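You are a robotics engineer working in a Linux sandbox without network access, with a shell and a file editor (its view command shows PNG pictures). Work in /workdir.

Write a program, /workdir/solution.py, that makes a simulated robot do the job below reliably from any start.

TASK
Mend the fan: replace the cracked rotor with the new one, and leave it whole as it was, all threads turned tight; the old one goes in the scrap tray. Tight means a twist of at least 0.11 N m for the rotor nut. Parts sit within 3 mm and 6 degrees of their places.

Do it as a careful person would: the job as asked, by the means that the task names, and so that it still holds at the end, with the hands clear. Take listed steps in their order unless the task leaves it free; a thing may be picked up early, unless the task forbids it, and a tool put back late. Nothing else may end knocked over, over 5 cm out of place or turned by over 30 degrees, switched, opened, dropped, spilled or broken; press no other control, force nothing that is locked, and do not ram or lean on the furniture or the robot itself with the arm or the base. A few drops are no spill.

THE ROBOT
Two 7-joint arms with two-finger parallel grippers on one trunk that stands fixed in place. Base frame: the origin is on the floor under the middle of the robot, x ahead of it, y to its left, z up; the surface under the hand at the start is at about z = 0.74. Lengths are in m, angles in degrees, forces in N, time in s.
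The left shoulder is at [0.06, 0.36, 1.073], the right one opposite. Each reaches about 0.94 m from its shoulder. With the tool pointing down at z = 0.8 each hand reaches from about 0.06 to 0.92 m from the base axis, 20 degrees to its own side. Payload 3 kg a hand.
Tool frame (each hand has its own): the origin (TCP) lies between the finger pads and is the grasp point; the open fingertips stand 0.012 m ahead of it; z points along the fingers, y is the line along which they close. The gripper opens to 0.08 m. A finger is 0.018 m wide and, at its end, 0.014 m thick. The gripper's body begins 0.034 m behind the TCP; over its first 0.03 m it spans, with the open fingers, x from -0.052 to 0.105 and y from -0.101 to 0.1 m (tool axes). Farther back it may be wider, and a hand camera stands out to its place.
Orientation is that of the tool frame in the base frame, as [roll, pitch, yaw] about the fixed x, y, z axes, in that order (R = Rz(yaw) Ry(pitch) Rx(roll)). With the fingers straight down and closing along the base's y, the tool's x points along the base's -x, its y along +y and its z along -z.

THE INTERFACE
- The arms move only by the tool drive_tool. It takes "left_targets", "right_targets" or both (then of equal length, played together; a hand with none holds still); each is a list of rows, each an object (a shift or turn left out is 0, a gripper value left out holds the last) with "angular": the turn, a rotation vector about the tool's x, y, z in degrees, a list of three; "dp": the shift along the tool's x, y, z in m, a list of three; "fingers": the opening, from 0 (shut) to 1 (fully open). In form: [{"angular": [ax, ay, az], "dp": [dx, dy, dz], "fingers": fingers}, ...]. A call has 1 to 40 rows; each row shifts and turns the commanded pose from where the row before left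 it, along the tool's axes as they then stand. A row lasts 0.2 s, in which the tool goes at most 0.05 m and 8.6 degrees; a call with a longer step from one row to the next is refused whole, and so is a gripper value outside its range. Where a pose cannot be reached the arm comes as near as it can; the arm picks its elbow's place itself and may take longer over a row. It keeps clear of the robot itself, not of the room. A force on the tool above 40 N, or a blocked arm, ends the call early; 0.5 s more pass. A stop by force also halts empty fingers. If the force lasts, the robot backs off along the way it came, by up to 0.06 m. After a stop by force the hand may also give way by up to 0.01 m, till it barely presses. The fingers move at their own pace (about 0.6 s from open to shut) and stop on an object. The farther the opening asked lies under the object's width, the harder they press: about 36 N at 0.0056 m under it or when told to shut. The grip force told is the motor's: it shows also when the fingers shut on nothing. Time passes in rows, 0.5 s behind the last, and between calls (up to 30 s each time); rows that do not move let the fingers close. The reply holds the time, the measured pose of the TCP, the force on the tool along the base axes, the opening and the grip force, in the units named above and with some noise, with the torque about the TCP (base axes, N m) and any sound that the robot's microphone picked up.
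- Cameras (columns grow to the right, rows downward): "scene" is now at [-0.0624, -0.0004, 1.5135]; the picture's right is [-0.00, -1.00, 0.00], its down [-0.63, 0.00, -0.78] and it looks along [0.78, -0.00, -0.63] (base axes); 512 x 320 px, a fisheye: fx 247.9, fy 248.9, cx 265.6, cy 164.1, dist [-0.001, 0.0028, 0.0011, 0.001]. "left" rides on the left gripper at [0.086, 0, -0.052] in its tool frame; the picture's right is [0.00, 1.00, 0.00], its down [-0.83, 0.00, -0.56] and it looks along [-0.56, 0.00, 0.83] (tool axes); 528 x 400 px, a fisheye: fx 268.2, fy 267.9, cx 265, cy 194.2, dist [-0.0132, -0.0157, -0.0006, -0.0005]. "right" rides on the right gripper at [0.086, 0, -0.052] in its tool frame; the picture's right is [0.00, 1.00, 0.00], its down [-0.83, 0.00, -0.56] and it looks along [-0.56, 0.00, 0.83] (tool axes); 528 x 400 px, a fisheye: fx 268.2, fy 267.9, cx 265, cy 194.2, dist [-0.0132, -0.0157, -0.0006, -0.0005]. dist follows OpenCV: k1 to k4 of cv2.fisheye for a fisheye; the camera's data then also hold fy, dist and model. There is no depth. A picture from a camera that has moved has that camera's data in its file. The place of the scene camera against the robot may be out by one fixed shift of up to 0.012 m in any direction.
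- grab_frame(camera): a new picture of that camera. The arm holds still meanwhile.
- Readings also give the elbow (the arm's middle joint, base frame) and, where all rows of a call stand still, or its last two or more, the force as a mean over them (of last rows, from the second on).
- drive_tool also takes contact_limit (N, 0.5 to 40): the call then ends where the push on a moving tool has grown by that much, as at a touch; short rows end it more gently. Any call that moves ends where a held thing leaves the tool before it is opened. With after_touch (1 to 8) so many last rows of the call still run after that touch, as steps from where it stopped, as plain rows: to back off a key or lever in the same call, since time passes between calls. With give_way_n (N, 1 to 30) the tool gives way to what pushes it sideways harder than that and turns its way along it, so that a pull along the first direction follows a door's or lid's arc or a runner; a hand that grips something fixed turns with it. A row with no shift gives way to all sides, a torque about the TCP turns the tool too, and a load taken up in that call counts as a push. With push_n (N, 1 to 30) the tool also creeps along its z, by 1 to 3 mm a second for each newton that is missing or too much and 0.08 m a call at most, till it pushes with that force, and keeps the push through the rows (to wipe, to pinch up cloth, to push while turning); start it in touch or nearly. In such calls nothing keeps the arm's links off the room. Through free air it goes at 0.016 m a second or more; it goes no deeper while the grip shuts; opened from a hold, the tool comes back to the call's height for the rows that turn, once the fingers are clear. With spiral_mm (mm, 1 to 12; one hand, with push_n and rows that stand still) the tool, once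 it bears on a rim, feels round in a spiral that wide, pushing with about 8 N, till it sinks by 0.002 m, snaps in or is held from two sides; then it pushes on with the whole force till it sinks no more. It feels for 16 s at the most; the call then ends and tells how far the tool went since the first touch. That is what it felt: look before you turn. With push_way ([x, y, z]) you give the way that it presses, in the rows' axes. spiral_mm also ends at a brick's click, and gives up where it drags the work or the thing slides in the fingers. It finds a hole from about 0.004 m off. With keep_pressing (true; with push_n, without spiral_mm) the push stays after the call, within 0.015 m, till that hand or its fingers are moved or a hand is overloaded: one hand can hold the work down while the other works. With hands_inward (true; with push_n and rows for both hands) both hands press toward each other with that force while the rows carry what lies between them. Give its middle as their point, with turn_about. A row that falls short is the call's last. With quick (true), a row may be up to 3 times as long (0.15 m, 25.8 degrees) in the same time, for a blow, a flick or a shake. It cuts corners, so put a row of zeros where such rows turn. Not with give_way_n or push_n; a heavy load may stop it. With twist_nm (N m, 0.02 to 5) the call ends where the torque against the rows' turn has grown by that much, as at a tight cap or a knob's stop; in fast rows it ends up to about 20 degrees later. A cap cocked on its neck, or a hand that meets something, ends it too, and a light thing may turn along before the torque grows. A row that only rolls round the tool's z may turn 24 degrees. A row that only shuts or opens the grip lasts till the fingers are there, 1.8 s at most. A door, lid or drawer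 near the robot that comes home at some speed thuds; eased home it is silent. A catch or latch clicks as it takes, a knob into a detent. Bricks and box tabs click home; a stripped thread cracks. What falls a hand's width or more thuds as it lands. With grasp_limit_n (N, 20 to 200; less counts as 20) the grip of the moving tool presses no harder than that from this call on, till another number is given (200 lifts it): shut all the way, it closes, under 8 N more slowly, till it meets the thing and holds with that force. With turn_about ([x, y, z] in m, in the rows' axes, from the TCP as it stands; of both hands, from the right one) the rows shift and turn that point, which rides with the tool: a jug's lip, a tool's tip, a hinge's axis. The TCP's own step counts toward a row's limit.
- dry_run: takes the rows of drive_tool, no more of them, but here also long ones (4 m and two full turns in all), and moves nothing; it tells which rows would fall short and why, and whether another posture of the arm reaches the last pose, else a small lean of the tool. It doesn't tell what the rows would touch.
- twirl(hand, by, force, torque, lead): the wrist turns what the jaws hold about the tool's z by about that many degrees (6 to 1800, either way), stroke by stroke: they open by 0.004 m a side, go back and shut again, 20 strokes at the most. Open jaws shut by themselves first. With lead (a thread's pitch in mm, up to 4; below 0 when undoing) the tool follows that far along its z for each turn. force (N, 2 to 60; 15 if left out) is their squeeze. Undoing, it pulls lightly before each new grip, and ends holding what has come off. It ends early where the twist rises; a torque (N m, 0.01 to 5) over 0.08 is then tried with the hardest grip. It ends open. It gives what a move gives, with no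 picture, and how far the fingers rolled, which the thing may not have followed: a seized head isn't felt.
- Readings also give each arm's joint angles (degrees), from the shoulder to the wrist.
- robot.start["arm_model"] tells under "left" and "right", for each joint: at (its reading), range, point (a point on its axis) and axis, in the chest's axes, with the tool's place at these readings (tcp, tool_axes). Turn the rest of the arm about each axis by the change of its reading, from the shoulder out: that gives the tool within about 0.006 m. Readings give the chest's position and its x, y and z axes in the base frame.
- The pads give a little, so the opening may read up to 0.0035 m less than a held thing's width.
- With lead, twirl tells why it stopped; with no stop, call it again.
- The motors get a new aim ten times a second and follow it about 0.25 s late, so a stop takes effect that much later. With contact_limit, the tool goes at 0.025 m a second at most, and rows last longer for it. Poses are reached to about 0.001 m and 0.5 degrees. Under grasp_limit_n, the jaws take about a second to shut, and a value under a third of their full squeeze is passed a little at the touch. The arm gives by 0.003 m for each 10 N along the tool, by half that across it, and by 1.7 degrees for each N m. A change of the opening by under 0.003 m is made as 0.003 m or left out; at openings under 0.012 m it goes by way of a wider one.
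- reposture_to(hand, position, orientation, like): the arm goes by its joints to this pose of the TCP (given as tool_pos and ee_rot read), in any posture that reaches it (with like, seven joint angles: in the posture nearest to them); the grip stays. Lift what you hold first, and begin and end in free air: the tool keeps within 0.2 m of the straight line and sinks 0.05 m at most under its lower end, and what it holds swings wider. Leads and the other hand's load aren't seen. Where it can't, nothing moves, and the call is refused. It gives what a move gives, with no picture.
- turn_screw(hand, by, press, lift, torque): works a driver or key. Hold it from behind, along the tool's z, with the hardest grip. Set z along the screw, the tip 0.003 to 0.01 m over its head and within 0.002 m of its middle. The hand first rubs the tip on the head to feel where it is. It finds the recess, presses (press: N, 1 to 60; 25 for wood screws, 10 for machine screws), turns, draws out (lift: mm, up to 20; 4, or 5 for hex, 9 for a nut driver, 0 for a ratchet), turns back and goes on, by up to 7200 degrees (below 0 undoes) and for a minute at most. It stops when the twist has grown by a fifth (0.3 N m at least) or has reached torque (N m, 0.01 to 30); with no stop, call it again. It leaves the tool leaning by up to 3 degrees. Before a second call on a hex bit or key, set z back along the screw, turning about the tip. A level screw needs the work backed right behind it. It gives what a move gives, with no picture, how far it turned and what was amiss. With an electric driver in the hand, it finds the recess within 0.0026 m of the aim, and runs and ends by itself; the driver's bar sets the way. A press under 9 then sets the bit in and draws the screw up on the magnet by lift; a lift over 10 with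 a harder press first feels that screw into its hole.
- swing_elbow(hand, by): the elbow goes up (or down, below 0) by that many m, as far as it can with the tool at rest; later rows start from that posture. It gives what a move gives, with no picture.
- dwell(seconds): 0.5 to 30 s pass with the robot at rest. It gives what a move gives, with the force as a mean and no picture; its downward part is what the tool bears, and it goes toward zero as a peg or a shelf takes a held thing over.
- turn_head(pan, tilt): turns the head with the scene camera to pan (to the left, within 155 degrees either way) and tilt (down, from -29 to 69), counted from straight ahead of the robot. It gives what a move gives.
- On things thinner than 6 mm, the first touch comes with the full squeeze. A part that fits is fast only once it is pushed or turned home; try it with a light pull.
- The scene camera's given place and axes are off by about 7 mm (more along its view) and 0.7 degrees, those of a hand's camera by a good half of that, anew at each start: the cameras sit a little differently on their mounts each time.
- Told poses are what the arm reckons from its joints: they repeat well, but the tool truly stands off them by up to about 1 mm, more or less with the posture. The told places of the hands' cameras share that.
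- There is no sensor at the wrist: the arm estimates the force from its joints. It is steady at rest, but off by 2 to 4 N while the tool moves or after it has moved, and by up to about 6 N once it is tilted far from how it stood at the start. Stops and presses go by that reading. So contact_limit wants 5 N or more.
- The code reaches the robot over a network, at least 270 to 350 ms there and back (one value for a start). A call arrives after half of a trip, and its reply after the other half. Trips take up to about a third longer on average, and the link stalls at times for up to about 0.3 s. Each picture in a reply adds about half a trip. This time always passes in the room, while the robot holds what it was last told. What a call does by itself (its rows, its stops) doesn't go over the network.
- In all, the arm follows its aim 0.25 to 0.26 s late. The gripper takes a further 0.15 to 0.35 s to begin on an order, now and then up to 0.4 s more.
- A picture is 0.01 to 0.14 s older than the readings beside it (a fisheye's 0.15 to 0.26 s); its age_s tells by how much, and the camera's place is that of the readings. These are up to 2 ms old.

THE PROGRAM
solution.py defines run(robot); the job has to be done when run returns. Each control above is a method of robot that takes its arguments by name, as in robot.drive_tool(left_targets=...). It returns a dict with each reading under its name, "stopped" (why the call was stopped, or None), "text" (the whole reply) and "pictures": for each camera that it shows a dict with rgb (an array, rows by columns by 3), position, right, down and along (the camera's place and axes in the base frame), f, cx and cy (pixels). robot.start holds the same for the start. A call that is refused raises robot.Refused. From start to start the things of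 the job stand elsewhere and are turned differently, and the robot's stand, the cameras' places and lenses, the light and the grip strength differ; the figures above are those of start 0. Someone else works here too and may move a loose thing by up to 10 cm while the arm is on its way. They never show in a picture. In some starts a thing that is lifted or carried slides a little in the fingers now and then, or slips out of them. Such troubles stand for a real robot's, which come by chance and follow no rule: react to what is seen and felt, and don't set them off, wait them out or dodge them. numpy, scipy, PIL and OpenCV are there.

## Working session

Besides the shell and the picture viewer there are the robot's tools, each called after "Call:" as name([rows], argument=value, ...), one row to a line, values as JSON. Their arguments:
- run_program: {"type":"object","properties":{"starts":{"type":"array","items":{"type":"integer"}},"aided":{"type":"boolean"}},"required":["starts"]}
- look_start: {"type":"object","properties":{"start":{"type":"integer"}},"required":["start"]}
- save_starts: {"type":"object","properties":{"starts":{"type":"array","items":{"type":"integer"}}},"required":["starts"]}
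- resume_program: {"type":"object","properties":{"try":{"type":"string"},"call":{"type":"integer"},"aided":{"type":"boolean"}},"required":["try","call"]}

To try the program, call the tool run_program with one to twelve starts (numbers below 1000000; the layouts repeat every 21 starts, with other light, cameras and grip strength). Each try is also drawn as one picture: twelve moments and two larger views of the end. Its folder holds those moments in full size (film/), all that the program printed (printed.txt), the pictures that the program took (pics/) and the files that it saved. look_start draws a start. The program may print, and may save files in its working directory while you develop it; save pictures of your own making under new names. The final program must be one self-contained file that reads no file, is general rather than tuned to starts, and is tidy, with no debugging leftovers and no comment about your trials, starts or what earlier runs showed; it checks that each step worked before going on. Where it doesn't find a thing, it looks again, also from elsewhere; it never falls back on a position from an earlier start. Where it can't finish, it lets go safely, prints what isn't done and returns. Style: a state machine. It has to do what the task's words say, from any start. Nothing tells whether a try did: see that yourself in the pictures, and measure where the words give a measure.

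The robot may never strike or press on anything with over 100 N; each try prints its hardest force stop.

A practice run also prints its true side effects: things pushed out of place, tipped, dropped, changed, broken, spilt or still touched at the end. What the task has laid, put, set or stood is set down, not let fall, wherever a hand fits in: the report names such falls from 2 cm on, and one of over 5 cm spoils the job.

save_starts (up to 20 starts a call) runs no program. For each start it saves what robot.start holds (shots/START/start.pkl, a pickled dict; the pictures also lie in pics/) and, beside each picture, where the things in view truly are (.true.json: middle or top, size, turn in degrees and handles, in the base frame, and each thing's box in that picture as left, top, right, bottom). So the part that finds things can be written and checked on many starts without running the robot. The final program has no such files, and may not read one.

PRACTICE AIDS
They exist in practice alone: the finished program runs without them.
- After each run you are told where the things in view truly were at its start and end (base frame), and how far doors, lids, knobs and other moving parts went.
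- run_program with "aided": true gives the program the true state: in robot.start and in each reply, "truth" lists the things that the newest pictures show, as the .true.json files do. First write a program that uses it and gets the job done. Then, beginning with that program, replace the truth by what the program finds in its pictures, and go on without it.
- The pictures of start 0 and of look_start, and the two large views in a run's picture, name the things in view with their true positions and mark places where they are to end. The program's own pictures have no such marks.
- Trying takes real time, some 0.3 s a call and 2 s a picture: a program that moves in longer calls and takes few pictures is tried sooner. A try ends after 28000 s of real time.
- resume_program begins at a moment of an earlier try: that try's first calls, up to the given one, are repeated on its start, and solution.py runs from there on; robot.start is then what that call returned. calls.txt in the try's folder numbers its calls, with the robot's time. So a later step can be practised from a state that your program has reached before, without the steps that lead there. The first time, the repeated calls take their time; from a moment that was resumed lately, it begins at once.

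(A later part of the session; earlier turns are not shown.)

```bash
cd /workdir && cat src/c_vision.py
```

```text
# ---------------------------------------------------------------- vision

def ramp(value, low, high):
    return np.clip((value - low) / (high - low), 0, 1)


# How well a pixel fits a colour, from the logarithms of its red and its blue over its green.
TINTS = {
    'red': lambda r, b: ramp(r, 0.33, 0.6),
    'green': lambda r, b: ramp(-r, 0.08, 0.25) * ramp(-b, -0.15, -0.03),
    'blue': lambda r, b: ramp(b, 0.06, 0.22),
    'ochre': lambda r, b: ramp(-b - r, 0.08, 0.24) * ramp(r, 0.0, 0.08),
    'cream': lambda r, b: ramp(-r, -0.15, -0.07) * ramp(r, -0.16, -0.08),
    'grey': lambda r, b: ramp(b - r, -0.26, -0.1) * ramp(r, -0.22, -0.12),
    'wood': lambda r, b: ramp(r, 0.06, 0.12) * ramp(-r, -0.5, -0.4) * ramp(b + r, -0.2, -0.12) * ramp(-b, 0.02, 0.08),
}
EDGE_COLOURS = np.array([[0.2, 0.35, 0.1], [1.0, -1.0, 0.0], [0.4, 0.4, -0.8]], np.float32)


def sample(image, uv):
    uv = np.asarray(uv, np.float32)
    return cv2.remap(image, uv[..., 0], uv[..., 1], cv2.INTER_LINEAR)


class View:
    """A hand camera's picture, with the place it was taken from."""

    def __init__(self, picture, tool, opening, mount):
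        self.picture, self.tool = picture, tool
        axes = np.column_stack([picture[key] for key in ('right', 'down', 'along')])
        self.told = Pose(picture['position'], Rotation.from_matrix(axes).as_matrix())
        self.camera, self.calibrated = self.told @ (mount or Pose()), mount is not None
        rgb = np.asarray(picture['rgb'], np.float32)
        height, width = rgb.shape[:2]
        housing = rgb[-16:, np.r_[width // 5:width * 3 // 10, width * 7 // 10:width * 4 // 5]]
        white = np.median(housing.reshape(-1, 3), axis=0) + 1
        rgb = rgb * (white[1] / white)
        self.colours = rgb @ EDGE_COLOURS.T
        logs = np.log(cv2.GaussianBlur(rgb, (0, 0), 0.8) + 4)
        self.chroma = logs[..., 0] - logs[..., 1], logs[..., 2] - logs[..., 1]
        self.tints = {}
        self.clear = self.unhidden(height, width, opening)

    def unhidden(self, height, width, opening):
        """1 where neither the lens barrel nor the gripper hides the scene."""
        mask = np.zeros((height, width), np.float32)
        cv2.circle(mask, (round(self.picture['cx']), round(self.picture['cy'])), round(self.picture['f']), 1, -1)
        edge = self.project(self.tool([(0.034, y, -0.031) for y in np.linspace(-0.1, 0.1, 15)]))
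        cv2.fillPoly(mask, [np.vstack([edge, [(width, height), (0, height)]]).astype(np.int32)], 0)
        for side in (-1, 1):
            for section in zip(FINGER[:-1], FINGER[1:]):
                corners = [(x, side * (opening / 2 + y), z)
                           for z, inner, outer in section for y in (inner, outer) for x in (-0.0105, 0.0105)]
                cv2.fillConvexPoly(mask, cv2.convexHull(self.project(self.tool(corners)).astype(np.int32)), 0)
        return mask

    def in_tool_frame(self):
        view = copy.copy(self)
        view.camera = self.tool.inverse() @ self.camera
        return view

    def tint(self, name):
        if name not in self.tints:
            self.tints[name] = TINTS[name](*self.chroma).astype(np.float32)
        return self.tints[name]

    def project(self, points, camera=None):
        camera, lens = camera or self.camera, self.picture
        local = (points - camera.p) @ camera.R
        across = np.maximum(np.hypot(local[..., 0], local[..., 1]), 1e-9)
        angle = np.arctan2(across, local[..., 2])
        bent = angle * np.polyval([*lens['dist'][::-1], 1], np.minimum(angle, 1.3) ** 2)
        return local[..., :2] * (bent / across)[..., None] * [lens['f'], lens['fy']] + [lens['cx'], lens['cy']]

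    def from_above(self, tint, cells, z):
        """A tint as it lies on a level grid at height z, and where that grid is seen."""
        uv = self.project(cells + UP * z)
        seen = sample(self.clear, uv)
        return sample(self.tint(tint), uv) * seen, seen

    def outline(self, shape, pose, spacing=3.0):
        """Points along a shape's visible silhouette: in its frame, in the picture, their normals and tints."""
        loops = []
        for tint, points in shape:
            rays = unit(pose(points) - self.camera.p)
            middle = unit(rays.mean(axis=0))
            right = unit(np.cross(middle, self.camera.R[:, 1] + 1e-4))
            flat = np.column_stack([rays @ right, rays @ np.cross(middle, right)]) / (rays @ middle)[:, None]
            order = cv2.convexHull(flat.astype(np.float32), returnPoints=False)[:, 0]
            loop = points[np.append(order, order[0])]
            length = np.append(0, np.linalg.norm(np.diff(self.project(pose(loop)), axis=0), axis=1).cumsum())
            stops = np.linspace(0, length[-1], int(np.clip(length[-1] / spacing, 12, 300)), endpoint=False)
            loop = np.column_stack([np.interp(stops, length, column) for column in loop.T])
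            loops.append((tint, loop, self.project(pose(loop))))
        found = []
        for tint, loop, uv in loops:
            if tint is None:
                continue
            free = self.clear.copy()
            for other, _, cover in loops:
                if cover is not uv and (other == tint or tint == 'grey'):
                    cv2.fillPoly(free, [cover.round().astype(np.int32)], 0)
            along = unit(np.roll(uv, -1, axis=0) - np.roll(uv, 1, axis=0))
            normal = np.column_stack([along[:, 1], -along[:, 0]])
            seen = sample(free, [uv, uv + 2 * normal]).min(axis=0) > 0.99
            if seen.any():
                found.append((tint, loop[seen], uv[seen], normal[seen]))
        return found

    def edges(self, shape, pose, reach):
        """For points of the silhouette, the edge found within reach pixels and how sure it is."""
        steps = np.arange(-reach - 1.5, reach + 1.6, 0.5)
        found = [np.zeros((0, 8))]
        for tint, points, uv, normal in self.outline(shape, pose):
            line = uv[:, None] + steps[:, None] * normal[:, None]
            beside = normal[:, None, ::-1] * [1, -1]
            inside = sum(sample(self.tint(tint), line + k * beside) for k in (-1, 0, 1)) / 3
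            if reach > 3:
                slope = inside[:, :-4] - inside[:, 4:]
                sure = ramp(slope.max(axis=1), 0.15, 0.45)
            else:
                colour = sum(sample(self.colours, line + k * beside) for k in (-1, 0, 1)) / 3
                contrast = colour[:, :4].mean(axis=1) - colour[:, -4:].mean(axis=1)
                level = np.einsum('nkc,nc->nk', colour, unit(contrast))
                slope = level[:, :-4] + level[:, 1:-3] - level[:, 3:-1] - level[:, 4:]
                sure = ramp(slope.max(axis=1), 5, 20) * ramp(inside[:, :5].max(axis=1), 0.1, 0.5)
            offsets = steps[2:-2]
            peak = 1 + (slope * (1 - 0.4 * (offsets / offsets[-1]) ** 2))[:, 1:-1].argmax(axis=1)
            before, top, after = (slope[np.arange(len(uv)), peak + k] for k in (-1, 0, 1))
            shift = offsets[peak] + np.clip(0.25 * (after - before) / np.maximum(2 * top - before - after, 1e-6), -0.5, 0.5)
            found.append(np.column_stack([points, uv + shift[:, None] * normal, normal, sure]))
        return np.split(np.vstack(found), [3, 5, 7], axis=1)


# How far a fit may shift (m) and turn (degrees) a thing, or a camera on its mount.
STANDING = np.array([0.01, 0.01, 0, 0, 0, 10])
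ROUGH = np.array([0.01, 0.01, 0.005, 0, 0, 10])
GRIPPED = np.array([0.003, 0.0005, 0.0002, 0.3, 0.3, 4])
SLID = np.array([0.0004, 0.0004, 0.003, 1, 1.5, 4])
MOUNT = np.array([0.004, 0.004, 0.004, 0.4, 0.4, 0.4])


def fit(views, shape, pose, slack, mount=None, reaches=(9, 6, 4, 2.5, 1.5, 1.5)):
    """Lay a shape's silhouette on the edges in the views, and correct the camera's mount too if one is given.

    Gives the pose, the share of the silhouette that lies on edges, and the mount.
    """
    scale = np.concatenate([slack, MOUNT * (mount is not None)])
    loose = np.flatnonzero(scale)
    state = np.zeros(12)

    def misses(state, edges):
        step = state * scale
        moved, seat = pose.nudged(step[:6]), mount and mount.nudged(step[6:])
        return np.concatenate([((view.project(moved(points), seat and view.told @ seat) - uv) * normal).sum(axis=1)
                               for view, (points, uv, normal, _) in zip(views, edges)])

    for reach in reaches:
        edges = [view.edges(shape, pose.nudged((state * scale)[:6]), reach) for view in views]
        sure = np.concatenate([edge[3][:, 0] for edge in edges])
        if len(sure) < 12:
            return pose, 0.0, mount
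        for _ in range(3):
            miss = misses(state, edges)
            slopes = np.column_stack([(misses(state + 0.01 * np.eye(12)[k], edges) - miss) / 0.01 for k in loose])
            weight = sure / (1 + (miss / (0.4 * reach)) ** 2) ** 2 / reach ** 2
            normal = slopes.T @ (slopes * weight[:, None]) + np.eye(len(loose))
            state[loose] -= np.linalg.solve(normal, slopes.T @ (miss * weight) + state[loose])
        for view in views if mount else ():
            view.camera = view.told @ mount.nudged((state * scale)[6:])
    step = state * scale
    return pose.nudged(step[:6]), np.mean((sure > 0.3) & (np.abs(misses(state, edges)) < 0.9)), mount and mount.nudged(step[6:])


def grid(middle, radius, cell):
    steps = np.arange(-round(radius / cell), round(radius / cell) + 1) * cell
    x, y = np.meshgrid(middle[0] + steps, middle[1] + steps, indexing='ij')
    return np.stack([x, y, np.zeros_like(x)], axis=-1)


def guesses(view, kind, near, radius, z, cell=0.003):
    """The likeliest upright poses at height z within radius of a point, going by the kind's marks."""
    margin = math.ceil(0.15 / cell)
    cells = grid(near, radius + margin * cell, cell)
    inner = cells[margin:-margin, margin:-margin]
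    size = len(inner)
    yaws = np.arange(0, kind.period or 1, 6)
    score = np.zeros((len(yaws), size, size), np.float32)
    for tint, points, weight in kind.marks:
        image, seen = view.from_above(tint, cells, z + points[0, 2])
        image = (image + 0.4 * (1 - seen)) * (weight / len(points))
        for layer, yaw in zip(score, yaws):
            for i, j, _ in (points @ spin(yaw).T / cell).round().astype(int) + margin:
                layer += image[i:i + size, j:j + size]
    best = score.max(axis=0)
    for _ in range(5):
        i, j = np.unravel_index(best.argmax(), best.shape)
        if best[i, j] < 0.25:
            return
        yield upright(inner[i, j], z, yaws[score[:, i, j].argmax()])
        best[np.linalg.norm(inner - inner[i, j], axis=-1) < 0.02] = 0


def find(view, kind, expected, radius):
    """Poses in which things of a kind stand upright, as high as expected and within radius of it; the nearest first."""
    found = []
    for guess in [expected, *guesses(view, kind, expected.p, radius, expected.p[2])]:
        for slack in (STANDING, ROUGH) if view.calibrated else (ROUGH,):
            pose, match, _ = fit([view], kind.shape, guess, slack)
            around = view.project(pose(np.vstack([points for _, points, _ in kind.marks])))
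            if match > (0.5 if sample(view.clear, [around]).mean() > 0.75 else 0.75 if guess is expected else 1):
                found.append((apart(pose.p, expected.p) - 0.1 * match, pose.at(expected.p[2])))
                break
    return [pose for _, pose in sorted(found, key=lambda entry: entry[0])]


def tumbled_guesses(views, kind, near, radius, cell=0.004):
    """The likeliest poses, at any height and turned any way, within radius of a point; the best first."""
    cells, heights = grid(near, radius + kind.radius, cell), np.arange(TABLE - 0.02, TABLE + 0.24, cell)
    volumes = {}
    for tint in {tint for tint, _, _ in kind.marks}:
        total, seen = sum(np.stack([view.from_above(tint, cells, z) for z in heights], axis=-1) for view in views)
        volumes[tint] = total / np.maximum(seen, len(views) - 1)
    corner, last = cells[0, 0] + UP * heights[0], np.array(total.shape) - 1
    hull = kind.hull[::4]

    def merit(p, R):
        score = -50 * np.maximum(TABLE - 0.003 - p[:, 2] - (R[:, 2] @ hull.T).min(axis=1), 0)
        for tint, points, weight in kind.marks:
            index = np.clip((p[:, None] + points @ R.swapaxes(1, 2) - corner) / cell + 0.5, 0, last).astype(int)
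            score += weight * volumes[tint][tuple(index.T)].mean(axis=0)
        return score

    random = np.random.default_rng(0)
    tint, points, _ = kind.marks[0]
    odds = volumes[tint].astype(float).ravel() ** 6 + 1e-12
    voxels = np.column_stack(np.unravel_index(random.choice(len(odds), 150000, p=odds / odds.sum()), total.shape))
    R = Rotation.random(len(voxels), random).as_matrix()
    p = corner + voxels * cell - np.einsum('nij,nj->ni', R, random.choice(points, len(R)))
    for count, shift in [(4000, 0.006)] * 12 + [(1500, 0.002)] * 12:
        score = merit(p, R)
        keep = score.argsort()[::-1][:count]
        p, R, score = p[keep], R[keep], score[keep]
        trial = (p + random.normal(0, shift, p.shape),
                 Rotation.from_rotvec(random.normal(0, 20 * shift, p.shape)).as_matrix() @ R)
        better = merit(*trial) > score
        p[better], R[better] = trial[0][better], trial[1][better]
    middles = p + R @ points.mean(axis=0)
    for _ in range(30):
        best = score.argmax()
        if score[best] < 0.25:
            return
        yield Pose(p[best], R[best])
        close = np.linalg.norm(middles - middles[best], axis=1) < 0.02
        score[close] -= np.where(R[close, :, 2] @ R[best, :, 2] > 0.8, 1, 0.02)


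def bore_down(views, kind, pose):
    """A small part's pose, turned end over end if the dark bore shows at its top or is missing from its underside."""
    height, evidence = kind.hull[:, 2].max(), 0.0
    for view, (z, facing) in itertools.product(views, ((0, -1), (height, 1))):
        square_on = facing * unit(view.camera.p - pose(UP * z)) @ pose.R[:, 2]
        bore, wall = (np.median(sample(view.colours, [view.project(pose(ring(radius, z)))])[..., 0])
                      for radius in (0.0015, 0.0055))
        evidence += facing * ramp(square_on, 0.2, 0.6) * (1 - 2 * ramp((wall + 2) / (bore + 2), 1.12, 1.36))
    return pose if evidence >= 0 else pose @ Pose(UP * height, rotation([180, 0, 0]))


def find_tumbled(views, kind, near, radius):
    """Poses in which things of a kind lie any way up within radius of a point, seen from all round; the best first."""
    found, slack = [], np.repeat([0.004, 0.3 / kind.radius], 3)
    for guess in tumbled_guesses(views, kind, near, radius):
        pose, match, _ = fit(views, kind.shape, guess, slack, reaches=(12, 9, 6, 4, 4, 2.5, 1.5, 1.5))
        if kind.small and match > 0.2:
            pose, match, _ = fit(views, kind.shape, bore_down(views, kind, pose), slack)
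            pose = bore_down(views, kind, pose)
        if match > 0.5:
            found.append((match, pose))
    return [pose for _, pose in sorted(found, key=lambda entry: -entry[0])]
```

```bash
cd /workdir && cat src/d_reach.py src/e_arm.py
```

```text
# ---------------------------------------------------------------- reach and clearance

SHOULDER = {'left': np.array([0.06, 0.36, 1.073]), 'right': np.array([0.06, -0.36, 1.073])}
SIGN = {'left': 1, 'right': -1}
FINGERS_DOWN = np.diag([-1.0, 1.0, -1.0])
REST = {side: Pose([0.5, 0.42 * sign, 1.04], FINGERS_DOWN) for side, sign in SIGN.items()}
FULL_SPAN = 0.709
CRUISE = TABLE + 0.24
WITHIN_BOTH = np.array([0.6, 0.12, TABLE])

# Balls (x, y, z, radius) in the tool frame that cover the gripper, its camera and the wrist; the fingers come last.
HAND = np.array([(0, y, z, 0.027) for y in np.linspace(-0.08, 0.08, 7) for z in (-0.056, -0.085)]
                + [(x, y, -0.122, 0.025) for x in (-0.015, 0.015) for y in (-0.07, 0.07)]
                + [(0.093, 0, -0.063, 0.021), (0.06, 0, -0.08, 0.015), (-0.032, 0, -0.062, 0.028)]
                + [(0, 0, z, 0.048) for z in (-0.13, -0.17, -0.21, -0.25)]
                + [(0, y, -0.025, 0.018) for y in (-0.022, 0.022)])


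def attitude(yaw=0.0, lean=0.0, roll=0.0):
    """Fingers down with the camera on the robot's side, then rolled, leaned forward and turned to a bearing."""
    return spin(yaw) @ rotation([0, -lean, 0]) @ spin(roll) @ FINGERS_DOWN


def outward(side, point):
    return bearing(point - SHOULDER[side])


def tip_depth(R):
    """How far the lowest corner of the fingertips lies under the TCP."""
    return np.abs(R[..., 2, :]) @ [0.009, 0.014, 0.012]


def dot(a, b):
    return (a * b).sum(axis=-1, keepdims=True)


class Posture:
    """How an arm stands, elbow up, for one tool pose or for arrays of them."""

    def __init__(self, side, p, R):
        self.side, self.p, self.R = side, p, R
        z = R[..., 2]
        flange = p - 0.207 * z
        self.forearm = unit(SHOULDER[side] - flange)
        for _ in range(3):
            offset = unit(self.forearm - dot(self.forearm, z) * z)
            self.wrist = flange + 0.088 * offset
            span = np.linalg.norm(SHOULDER[side] - self.wrist, axis=-1, keepdims=True)
            line = (SHOULDER[side] - self.wrist) / span
            rise = np.arccos(np.minimum(1, (span ** 2 + 0.3928 ** 2 - 0.3266 ** 2) / (2 * span * 0.3928))) + 0.211
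            self.forearm = line * np.cos(rise) + unit(UP - line[..., 2:] * line) * np.sin(rise)
        self.span = span[..., 0]
        self.bend = np.degrees(np.arccos(np.clip(-dot(self.forearm, z), -1, 1)))[..., 0]
        self.hinge = unit(np.cross(self.forearm, z))
        self.twist = np.degrees(np.arccos(np.clip(dot(self.hinge, unit(np.cross(UP, self.forearm))), -1, 1)))[..., 0]
        roll = np.degrees(np.arctan2(dot(offset, R[..., 1]), dot(offset, R[..., 0])))[..., 0] * SIGN[side]
        self.roll = wrap(roll + 45) - 45

    def reachable(self, barely=False):
        span, roll = (FULL_SPAN + 0.002, 160) if barely else (FULL_SPAN, 158)
        return (self.span < span) & (self.bend > 20) & (self.twist < 115) & (np.abs(self.roll + 45) < roll)

    def balls(self, forearm_radius=0.056):
        """Balls that cover the forearm and the hand; the fingers come last."""
        arm = [self.wrist + self.forearm * d for d in np.arange(0, 0.3, 0.05)]
        arm += [self.wrist + self.forearm * d + self.hinge * SIGN[self.side] * 0.075 for d in np.arange(0, 0.16, 0.05)]
        centres = np.concatenate([np.stack(arm, -2), self.p[..., None, :] + HAND[:, :3] @ self.R.swapaxes(-1, -2)], -2)
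        radii = np.broadcast_to(np.append([forearm_radius] * len(arm), HAND[:, 3]), centres.shape[:-1])
        return np.concatenate([centres, radii[..., None]], -1)


def postures(side, poses):
    return Posture(side, np.array([pose.p for pose in poses]), np.array([pose.R for pose in poses]))


def gap(many, one):
    """The least room between each set of balls in `many` and the set `one`."""
    room = (cdist(many[..., :3].reshape(-1, 3), one[:, :3]) - one[:, 3]).min(axis=1)
    return (room.reshape(many.shape[:-1]) - many[..., 3]).min(axis=-1)


def clearance(balls, columns):
    """The least room between each set of balls and the table with columns (x, y, radius, top) on it."""
    x, y, z, radius = np.moveaxis(balls, -1, 0)
    room = [np.hypot(np.maximum(np.hypot(x - cx, y - cy) - r, 0), np.maximum(z - top, 0)) for cx, cy, r, top in columns]
    return (np.min([z - TABLE, *room], axis=0) - radius).min(axis=-1)


def route(side, start, targets, step=0.04, swing=8.0, roll=None):
    """Tool poses, a row apart, through the targets; the wrist goes the way round that its range allows."""
    poses = []
    roll = Posture(side, start.p, start.R).roll if roll is None else roll
    for target in targets:
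        axis = np.cross(start.R[:, 2], target.R[:, 2])
        tilt = unit(axis) * math.degrees(math.atan2(np.linalg.norm(axis), start.R[:, 2] @ target.R[:, 2]))
        twist = bearing(((rotation(tilt) @ start.R).T @ target.R)[:, 0])
        end_roll = Posture(side, target.p, target.R).roll
        if -205 < end_roll < 115:
            wanted = (roll - end_roll) * SIGN[side]
            twist = wanted + wrap(twist - wanted)
        shift = target.p - start.p
        count = max(1, math.ceil(max(np.linalg.norm(shift) / step, math.hypot(*tilt, twist) / swing) - 0.01))
        poses += [Pose(start.p + shift * t, rotation(tilt * t) @ start.R @ spin(twist * t))
                  for t in np.arange(1, count + 1) / count]
        start, roll = target, end_roll
    return poses


def steadying_holds(centre, columns):
    """Ways for the shut right hand to bear down on the guard: the spots, from its centre, and the postures."""
    spots = np.vstack([UP * 0.184, ring(0.042, 0.171, 18), ring(0.065, 0.169, 18)])
    turns = np.array([attitude(outward('right', centre) + yaw, lean, roll) for yaw in range(-60, 61, 12)
                      for lean in (30, 40, 50, 60, 70, 78) for roll in range(-180, 180, 20)])
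    spots, turns = np.repeat(spots, len(turns), axis=0), np.tile(turns, (len(spots), 1, 1))
    tips = centre + spots + UP * (tip_depth(turns) + 0.012 * turns[:, 2, 2])[:, None]
    hold = Posture('right', tips - 0.012 * turns[..., 2], turns)
    balls = hold.balls()
    good = (hold.reachable() & (hold.bend > 30) & (np.abs(hold.roll + 45) < 140)
            & (clearance(balls[:, :-2], columns) > 0.008) & (clearance(balls, columns) > -0.003))
    return spots[good], Posture('right', hold.p[good], turns[good])


def unlike(holds, merit, count=8):
    """The holds with the most merit, leaving out those turned much like a better one."""
    merit = merit.copy()
    for _ in range(count):
        best = merit.argmax()
        if merit[best] > 0:
            yield Pose(holds.p[best], holds.R[best])
            merit[(holds.R * holds.R[best]).sum(axis=(1, 2)) > 2.7] = 0


def plan_pulls(centre, clip, columns):
    """Grips on a clip, each with holds for the right hand; those that pull hardest without tipping the fan first."""
    spots, holds = steadying_holds(centre, columns)
    balls = holds.balls()
    press, weight, footing = 30, 14, 0.134
    pulls = np.arange(0, 40, 0.25)
    moments = np.linalg.norm(press * spots[:, None, :2] - pulls[:, None] * (clip - centre)[:2], axis=2)
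    strongest = np.minimum(0.25 * (moments < footing * (weight + press - pulls)).sum(axis=1), 29)
    plans = {}
    for skew, flip, lean in itertools.product((0, -16, 16), (0, 180), (0, -5, 5, -10, 10, -14, 14, -18, 18)):
        R = attitude(bearing(clip - centre) + skew + flip, lean)
        grip = Posture('left', clip + UP * (0.002 + tip_depth(R)), R)
        if grip.reachable() and len(spots) and clearance(grip.balls()[:-2], columns) > 0.004:
            room = gap(balls, grip.balls())
            strain = 0.04 * (abs(lean) + abs(skew)) + 0.3 * np.maximum(holds.twist - 105, 0)
            merit = (strongest + 120 * np.minimum(room, 0.03) - strain) * (room > 0.015)
            if merit.max() > plans.get((skew, flip), [0])[0]:
                plans[skew, flip] = merit.max(), Pose(grip.p, R), unlike(holds, merit)
    return [plan[1:] for plan in sorted(plans.values(), key=lambda plan: -plan[0])]


def plan_approach(grip, hover, columns):
    """Stations by which the right hand gets from its rest to a pose beside the left hand with the most room."""
    left = Posture('left', grip.p, grip.R).balls()

    def room(stations, start=REST['right']):
        way = postures('right', route('right', start, stations, step=0.015))
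        balls = way.balls()
        free = np.minimum(gap(balls, left), 0.01 + clearance(balls[:, :-2], columns))
        tips = clearance(np.column_stack([way.p, np.full(len(way.p), 0.016)])[:, None], columns)
        return -np.sum(np.exp(-np.minimum(free, 0.015 + tips) / 0.008)) - 0.1 * np.sum(~way.reachable())

    direct = route('right', REST['right'], [hover])
    turns = [direct[round((len(direct) - 1) * share)].R for share in (0.6, 0.8, 1)]
    nears = [hover + polar(0.05, a, z) for a in range(-220, 0, 20) for z in (0.0, 0.015, 0.035)]
    ways = [[Pose(near.p + polar(r, a, 0.02), R), near, hover]
            for near in sorted(nears, key=lambda near: room([hover], near))[-4:]
            for r in (0.08, 0.15) for a in (-180, -155, -130, -100, -70) for R in turns]
    return max(ways, key=room)


# ---------------------------------------------------------------- the arms

class Setback(Exception):
    """A step did not work; it may on another try."""


class Arm:
    """One arm: its readings, the pose that it was last sent to, and what it holds."""

    def __init__(self, robot, side):
        self.robot, self.side = robot, side
        self.mount = self.load = self.hold = None
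        self.snapped = False
        self.read(robot.start)
        self.aim = self.pose

    def read(self, reply):
        def own(name):
            return reply[f'{self.side}_{name}']
        self.pose = Pose(own('tool_pos'), Rotation.from_euler('xyz', own('ee_rot'), degrees=True).as_matrix())
        self.force, self.torque = np.array(own('force')), own('moment')[2]
        self.opening, self.squeeze, self.roll = own('opening'), own('grasp_force'), own('joint angles')[6]
        self.stopped, self.text = reply.get('stopped') or '', reply.get('text') or ''
        self.snapped |= 'snap' in self.text

    def play(self, rows, **limits):
        """Drive the rows; True if all of them ran."""
        for first in range(0, len(rows), 40):
            self.read(self.robot.drive_tool(**{f'{self.side}_targets': rows[first:first + 40]}, **limits))
            if self.stopped or 'out of reach' in self.text:
                return False
        return True

    def rows(self, targets, step):
        poses = [self.aim] + route(self.side, self.aim, targets, step, roll=self.roll)
        changes = [before.inverse() @ after for before, after in zip(poses, poses[1:])]
        return [{'dp': change.p.tolist(), 'angular': Rotation.from_matrix(change.R).as_rotvec(degrees=True).tolist()}
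                for change in changes]

    def can_go(self, *targets):
        rows = self.rows(targets, 0.04)
        return len(rows) <= 40 and 'fall short' not in self.robot.dry_run(**{f'{self.side}_targets': rows})['text']

    def grips(self, kind):
        return abs(self.opening - kind.width) < 0.0035

    def mind_load(self):
        part = self.load
        if part is None:
            return
        part.pose = self.pose @ self.hold
        if self.opening < part.kind.width - 0.004:
            part.astray, self.load, self.aim = True, None, self.pose
            raise Setback(f'the {part.name} slipped out of the fingers')

    def halted(self):
        reason = self.stopped or 'out of reach'
        self.read(self.robot.dwell(seconds=0.8))
        self.aim = self.pose
        self.mind_load()
        raise Setback(f'the {self.side} arm stopped: {reason}')

    def move(self, *targets, width=None, step=0.04, still=0):
        rows = self.rows(targets, step)
        if width is not None:
            rows[len(rows) // 2]['fingers'] = width / 0.08
        if not self.play(rows + [{}] * still):
            self.halted()
        self.aim = targets[-1]
        self.mind_load()

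    def within_reach(self, pose):
        posture = Posture(self.side, pose.p, pose.R)
        return pose + unit((SHOULDER[self.side] - pose.p) * [1, 1, 0]) * 1.1 * max(0, posture.span - 0.7)

    def travel(self, target, width=None, still=2):
        """Go to a pose by way of a height that clears everything on the table."""
        near = apart(self.aim.p, target.p) < 0.015 and np.trace(self.aim.R.T @ target.R) > 2.95
        overhead = [self.within_reach(pose.at(max(pose.p[2], CRUISE))) for pose in (self.aim, target)]
        self.move(*([] if near else overhead), target, width=width, still=still)

    def settle(self, target):
        """Go to a nearby pose, taking out the level error that the readings show."""
        for _ in range(4):
            self.aim = self.aim + 0.6 * (self.pose.p - self.aim.p)
            self.feel(target, limit=10, step=0.005)
            if apart(self.pose.p, target.p) < 0.0006:
                break

    def feel(self, target, limit=6, step=0.002):
        """Move straight toward a pose till something is touched; True if something was."""
        if self.play(self.rows([target], step), contact_limit=limit):
            self.aim = target
        elif 'as much as was asked' in self.stopped:
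            way = unit(target.p - self.aim.p)
            self.aim = self.aim + way * (way @ (self.pose.p - self.aim.p))
        else:
            self.halted()
        self.mind_load()
        return bool(self.stopped)

    def sink(self, z, beyond=0.0, limit=6, step=0.002):
        """Go down to height z, or up to `beyond` lower, yielding to side pushes; gives how far above z it ends."""
        for _ in range(5):
            before = self.pose.p[2]
            if not self.feel(self.aim.at(z - beyond), limit, step):
                break
            if self.pose.p[2] < z + 0.002 or self.pose.p[2] > before - 0.0007:
                break
            self.move(self.aim + 1.5 * (self.pose.p - self.aim.p) * [1, 1, 0])
        return self.pose.p[2] - z

    def bear_down(self, target, force, stride):
        """Touch down at about a pose, and press straight down till the force is reached or something snaps home."""
        idle, self.snapped = self.force, False
        if not self.feel(target + UP * -0.012, limit=7):
            raise Setback(f'the {self.side} hand met nothing to press on')
        for _ in range(8):
            push = self.force - idle
            if push[2] > force - 2 or self.snapped:
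                break
            self.move(self.aim + [*push[:2] * 0.0002, max(-stride, (push[2] - force) * 0.0005)], step=0.0015)

    def jaws(self, width):
        self.play([{'fingers': width / 0.08}])

    def take(self, part):
        self.load, self.hold = part, self.pose.inverse() @ part.pose
        self.hold.p[1] = 0

    def check_hold(self, slack=GRIPPED + SLID):
        """See how the load sits in the fingers."""
        hold, match, _ = fit([self.look().in_tool_frame()], self.load.kind.shape, self.hold, slack)
        if match > 0.4:
            self.hold = hold
        self.mind_load()

    def release(self, margin=0.012, away=UP * 0.03):
        self.mind_load()
        self.load = None
        self.jaws(min(0.08, self.opening + margin))
        self.move(self.aim + away, step=0.015)

    def twirl(self, by, force, **options):
        self.load = None
        self.read(self.robot.twirl(hand=self.side, by=by, force=force, lead=math.copysign(THREAD_PITCH_MM, by), **options))
        self.aim = self.pose

    def look(self):
        return View(self.robot.grab_frame(camera=self.side)['pictures'][self.side], self.pose, self.opening, self.mount)

    def look_at(self, point, z=CRUISE + 0.02, turn=0):
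        yaw = outward(self.side, point) + turn
        self.travel(self.within_reach(Pose(point - polar(0.025, yaw), attitude(yaw)).at(z)), width=0.08)
        return self.look()

    def look_round(self, point, z=CRUISE + 0.01):
        return [self.look_at(point, z + rise, turn * SIGN[self.side])
                for turn, rise in ((75, 0), (-10, 0.05), (-95, -0.01), (-180, 0.02))]

    def calibrate(self, thing):
        """Find how the camera sits on the hand, by looking at one thing from all round."""
        views = self.look_round(thing.pose.p)
        pose, match, mount = fit(views, thing.kind.shape, thing.pose, STANDING, Pose(),
                                 reaches=(16, 12, 9, 6, 4, 2.5, 1.5, 1.5))
        if match < 0.6:
            raise Setback(f'the views of the {thing.name} do not agree')
        thing.pose, self.mount = pose, mount
        return views
```

```bash
cd /workdir && cat src/f_bench.py
```

```text
# ---------------------------------------------------------------- handling things

@dataclass(eq=False)
class Thing:
    name: str
    kind: Kind
    seat: Pose = None      # where it belongs, in the fan's frame
    pose: Pose = None      # where it was last seen or held
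    astray: bool = False   # it may have fallen, and lie any way up
    done: bool = False     # it has been put where it is to stay

    def seen_at(self, pose):
        """Take a new pose, turned to the look-alike that is nearest to the old one."""
        if self.pose and self.kind.period:
            change = pose.yaw - self.pose.yaw
            pose = Pose(pose.p, pose.R @ spin(wrap(change, self.kind.period) - change))
        self.pose = pose


ALL_ROUND = range(0, 360, 15)
LEANS = (0, *(sign * lean for lean in (3, 6, 9, 12, 15, 18, 24, 30, 36, 42, 48) for sign in (1, -1)))
LOOKOUTS = {'left': [(0.62, 0.3), (0.62, 0.0), (0.78, 0.35), (0.62, 0.6), (0.45, 0.3)],
            'right': [(0.62, -0.2), (0.62, 0.08), (0.78, -0.15), (0.62, -0.5), (0.45, -0.2)]}


class Bench:
    """The things on the table, and the ways to find, pick up, set down and fit them."""

    CELL = 0.005

    def __init__(self, robot):
        self.setbacks = Setback, robot.Refused
        self.left, self.right = Arm(robot, 'left'), Arm(robot, 'right')
        self.fan, self.tray = Thing('fan', SHUT_FAN), Thing('scrap tray', TRAY)
        self.clips = [Thing('clip', CLIP, Pose(stud + UP * CLIP_SEAT)) for stud in STUDS]
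        self.guard = Thing('guard', GUARD, Pose(UP * GUARD_SEAT))
        self.nut = Thing('nut', NUT, Pose(UP * NUT_SEAT))
        self.old = Thing('cracked rotor', OLD_ROTOR, Pose(UP * ROTOR_SEAT))
        self.new = Thing('new rotor', NEW_ROTOR, Pose(UP * ROTOR_SEAT))
        self.things = [self.fan, self.tray, self.guard, self.nut, self.old, self.new, *self.clips]
        self.fan_home = Thing('place of the fan', SHUT_FAN)
        self.cells = grid((0.7, 0.15), 0.7, self.CELL)
        self.bare = np.zeros(self.cells.shape[:2], bool)

    def use(self, arm):
        """Clear the other arm out of the way."""
        other = self.right if arm is self.left else self.left
        if other.aim is not REST[other.side]:
            other.travel(REST[other.side], still=0)
        return arm

    def place_of(self, part):
        return self.fan.pose @ part.seat

    def on_table(self, thing):
        return thing.pose is not None and thing.pose.p[2] < TABLE + 0.05

    def others(self, part):
        return [thing for thing in self.things if thing is not part and self.on_table(thing)]

    def where(self, thing):
        """A thing's pose; a part that sits on the fan has gone along with it."""
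        return self.place_of(thing) if thing.pose and not (thing.astray or self.on_table(thing)) else thing.pose

    def obstacles(self, part):
        others = [thing for thing in self.things if thing is not part and thing.pose]
        return [column for thing in others for column in thing.kind.columns(self.where(thing))]

    def note_bare_table(self, view):
        self.bare |= cv2.blur(view.from_above('wood', self.cells, TABLE)[0], (3, 3)) > 0.6

    def claim(self, thing, poses):
        """Give a thing the first of the poses that is not a twin's; True if there is one."""
        twins = [other for other in self.things if other.kind is thing.kind and other is not thing and not other.astray]
        for pose in poses:
            if all(apart(pose.p, self.where(twin).p) > 0.014 for twin in twins):
                thing.seen_at(pose)
                return True
        return False

    def spot(self, view, thing, radius, z=None):
        """Look in a view for a thing standing within radius of where it was; True if it is there."""
        expected = thing.pose or Pose(view.tool.p)
        return self.claim(thing, find(view, thing.kind, upright(expected.p, z or expected.p[2], expected.yaw), radius))

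    def locate(self, arm, thing):
        """Look for a thing where it was, and then from other places over the table."""
        self.use(arm)
        thing.pose = self.where(thing)
        lookouts = (arm.look_at(np.array([x, y, 0]), CRUISE + 0.08) for x, y in LOOKOUTS[arm.side])
        while True:
            if thing.pose:
                view = arm.look_at(thing.pose.p)
                self.note_bare_table(view)
                if self.spot(view, thing, 0.02) or self.spot(view, thing, 0.2, TABLE):
                    return view
            if not any(self.spot(view, thing, 0.45, TABLE) for view in lookouts):
                thing.astray = thing.seat is not None and thing.pose is not None
                raise Setback(f'the {thing.name} is not to be seen')

    def calibrate(self, arm, thing):
        if arm.mount is None:
            self.locate(arm, thing)
            for view in arm.calibrate(thing):
                self.note_bare_table(view)

    def follow_fan(self, view):
        pose, match, _ = fit([view], self.fan.kind.shape, self.fan.pose, STANDING)
        if match > 0.5:
            self.fan.pose = pose
        return match > 0.5

    def costs(self, arm, poses, part, barely=False):
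        """How awkward each tool pose is for handling a part; infinite if out of reach or obstructed."""
        stand = postures(arm.side, poses)
        balls = stand.balls(forearm_radius=0.075)[:, :-2]
        room = clearance(balls, self.obstacles(part))
        overhang = (balls[..., 0] + balls[..., 3]).max(axis=1) - stand.p[:, 0]
        lean = np.degrees(np.arccos(np.clip(-stand.R[:, 2, 2], -1, 1)))
        stretch = np.maximum(stand.span - 0.698, 0)
        cost = lean + 0.02 * np.abs(stand.roll) + 30 * overhang + 1500 * stretch - 400 * np.minimum(room, 0.025)
        above = Posture(arm.side, stand.p + UP * 0.05, stand.R)
        return np.where(stand.reachable(barely) & above.reachable(barely) & (room > (0.003 if barely else 0.006)), cost, np.inf)

    def easiest(self, arm, poses, part, barely=False):
        costs = self.costs(arm, poses, part, barely) if poses else []
        return poses[np.argmin(costs)] if np.isfinite(costs).any() else None

    def grip_on(self, arm, part, point, leans=(0,), yaws=ALL_ROUND):
        """The easiest grip on a part that stands at a point, or None."""
        turns = [attitude(yaw, lean) for lean in leans for yaw in yaws]
        return self.easiest(arm, [Pose(point + UP * (part.kind.grip - 0.012 + tip_depth(R)), R) for R in turns], part)

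    def leans_at(self, arm, part, point, yaws=ALL_ROUND):
        """The leans of the hand with which it can stand a part at a point."""
        return [lean for lean in LEANS if abs(lean) <= 30 and self.grip_on(arm, part, point, [lean], yaws)]

    def obtain(self, arm, part, leans=(0,), turns=ALL_ROUND):
        """Pick a part up with the hand at one of the given turns from it; if need be, move it nearer first."""
        for _ in range(3):
            self.locate(arm, part)
            grip = self.grip_on(arm, part, part.pose.p, leans, [part.pose.yaw + turn for turn in turns])
            if grip:
                return self.pick(arm, part, grip)
            self.ferry(part, arm, leans)
        raise Setback(f'the {part.name} is out of reach')

    def handiest(self, part):
        """The arm that can grip a part with the least lean, or None."""
        grips = {arm: self.grip_on(arm, part, part.pose.p, LEANS) for arm in (self.left, self.right)}
        return min(filter(grips.get, grips), key=lambda arm: grips[arm].R[2, 2], default=None)

    def ferry(self, part, taker, leans=(0,)):
        """Move a part to where an arm can take it, unless it lies there already."""
        if self.grip_on(taker, part, part.pose.p, leans):
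            return
        arm = self.handiest(part)
        if arm:
            self.calibrate(arm, part)
            self.locate(arm, part)
        grip = arm and self.grip_on(arm, part, part.pose.p, LEANS)
        if not grip:
            raise Setback(f'the {part.name} is out of reach')
        self.pick(arm, part, grip)
        self.park(arm, taker)

    def pick(self, arm, part, grip):
        expected = part.pose.p
        arm.travel(grip + UP * 0.04, width=part.kind.width + 0.022)
        if not self.spot(arm.look(), part, 0.015):
            raise Setback(f'the {part.name} is no longer where it was')
        grip = grip + (part.pose.p - expected)
        arm.settle(grip + UP * 0.02)
        if arm.sink(grip.p[2], step=0.004) > 0.003:
            part.astray = True
            raise Setback(f'the fingers did not get round the {part.name}')
        self.grasp(arm, part)
        arm.take(part)
        arm.check_hold(GRIPPED)
        arm.move(arm.aim + UP * (0.02 if self.on_table(part) else 0.045), step=0.005)
        away = (part.pose.p - self.fan.pose.p) * [1, 1, 0]
        overlap = part.kind.radius + self.fan.kind.radius - np.linalg.norm(away)
        if expected[2] < TABLE + 0.01 and overlap > 0:
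            arm.move(arm.within_reach(arm.aim + unit(away) * overlap), step=0.01)

    def grasp(self, arm, part):
        arm.jaws(0)
        if not arm.grips(part.kind):
            arm.jaws(part.kind.width + 0.012)
            part.astray = True
            raise Setback(f'the fingers missed the {part.name}')

    def propped(self, arm, tilt):
        """The tool pose that has the load touch down at the origin, tilted so that the hand leans less."""
        tool = arm.hold.inverse()
        turn = Pose(R=rotation(-math.copysign(tilt, tool.R[2, 0]) * tool.R[:, 1]))
        return turn @ tool + UP * -turn(arm.load.kind.hull)[:, 2].min()

    def carrying(self, arm, point, z, yaws=ALL_ROUND, tilt=0):
        """The easiest tool pose that stands the load at a point, or None."""
        tool = self.propped(arm, tilt)
        return self.easiest(arm, [upright(point, z, yaw) @ tool for yaw in yaws], arm.load, barely=True)

    def free_spots(self, part, near):
        """Places on the bare table with room for a part, the nearest to a point first."""
        bare = cv2.morphologyEx(self.bare.astype(np.uint8), cv2.MORPH_CLOSE, np.ones((7, 7), np.uint8))
        room = cv2.distanceTransform(bare, cv2.DIST_L2, 5)[::4, ::4] * self.CELL
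        spots = self.cells[::4, ::4][room > max(part.kind.radius + 0.012, 0.06)] + UP * TABLE
        for thing in self.others(part) + [self.fan_home] * (part is not self.fan):
            least = max(part.kind.radius + thing.kind.radius + 0.015, 0.058)
            spots = spots[np.linalg.norm((spots - thing.pose.p)[:, :2], axis=1) > least]
        return spots[np.linalg.norm((spots - near)[:, :2], axis=1).argsort()]

    def park(self, arm, *takers):
        """Set the load down on the table, where the first of the given arms that can will take it up again."""
        part = arm.load
        if part in (self.old, self.new):
            offset = (-0.12, -0.22, 0)
        else:
            offset = (-0.04, 0.46 if part is self.guard else 0.25, 0)
        spots = self.free_spots(part, self.fan.pose.p + offset)
        for tilt, taker, reach in itertools.product(range(0, 181, 10), takers or [arm], (0.74, 0.82)):
            handy = [spot for spot in spots if max(apart(spot, SHOULDER[one.side]) for one in (arm, taker)) < reach]
            for spot in handy[:150]:
                tool = self.carrying(arm, spot, TABLE, tilt=tilt)
                if tool and self.grip_on(taker, part, spot + polar(0.01, outward(taker.side, spot))):
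                    return self.set_down(arm, tool, tilt)
        raise Setback(f'there is no room for the {part.name}')

    def set_down(self, arm, tool, tilt=0):
        part, place = arm.load, tool @ self.propped(arm, tilt).inverse()
        arm.travel(tool + UP * 0.035)
        arm.check_hold()
        tool = place @ self.propped(arm, tilt)
        arm.feel(tool + UP * 0.008, step=0.004)
        if arm.sink(tool.p[2], beyond=0.012, step=0.0015) > 0.007:
            arm.move(tool + UP * 0.05, step=0.01)
            self.bare &= np.linalg.norm((self.cells - place.p)[..., :2], axis=-1) > 0.03
            raise Setback(f'the {part.name} met something on its way down')
        arm.release(away=(0.02 + part.kind.radius) * -tool.R[:, 2] if tilt else UP * 0.03)
        part.pose, part.astray = upright(part.pose.p, place.p[2], part.pose.yaw), part.astray or tilt > 0

    def free_hands(self):
        """Set down what is carried, and let go of anything else."""
        for arm in (self.right, self.left):
            if arm.load:
                self.park(self.use(arm))
            elif arm.squeeze > 5 and arm.opening > 0.001:
                arm.release()

    def slide_fan(self, place):
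        """Take the fan by the guard's knob, ease its weight and slide it to a place on the table."""
        arm = self.left
        self.locate(arm, self.fan)
        shift = place.p - self.fan.pose.p
        grip = self.grip_on(arm, self.guard, self.place_of(self.guard).p, yaws=bearing(shift) + np.array([-90, 90]))
        if grip is None:
            raise Setback('the fan is out of reach')
        arm.travel(grip + UP * 0.02, width=GUARD.width + 0.022, still=0)
        arm.feel(grip, step=0.004)
        self.grasp(arm, self.guard)
        there = place @ self.fan.pose.inverse() @ grip
        arm.move(grip + UP * 0.005, there + UP * 0.005, there, step=0.005)
        arm.release()
        self.fan.pose = place
        self.locate(arm, self.fan)

    def put_fan_back(self):
        home, now = self.fan_home.pose, self.fan.pose
        if home and self.fan.kind is SHUT_FAN and (apart(home.p, now.p) > 0.02 or abs(wrap(home.yaw - now.yaw)) > 12):
            self.slide_fan(home)

    def thread_on(self, part, top, yaws, short=0.0):
        """Lower the held part over the shaft or studs that end at `top`, to `short` above its seat."""
        arm, place = self.left, self.place_of(part)
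        rise = top - part.seat.p[2]
        tool = self.carrying(arm, place.p, place.p[2], yaws)
        if tool is None:
            raise Setback(f'the place for the {part.name} is out of reach')
        place = upright(place.p, place.p[2], (tool @ arm.hold).yaw)
        arm.travel(tool + UP * (rise + 0.03))
        for offset in (np.zeros(3), *ring(0.0016, 0, 6)):
            arm.check_hold(SLID)
            tool = place @ arm.hold.inverse() + offset
            arm.settle(tool + UP * (rise + 0.003))
            home, started = tool.p[2] + short, rise - short - 0.0014
            above = arm.sink(home, beyond=0.012)
            if 0.003 < above < started:
                above = arm.sink(home, beyond=0.012, limit=13, step=0.0015)
            if -0.007 < above < min(0.0035, started):
                return
            arm.move(tool + UP * (rise + 0.03), step=0.005, still=2)
        part.astray = True
        raise Setback(f'the {part.name} did not come to its seat')
```

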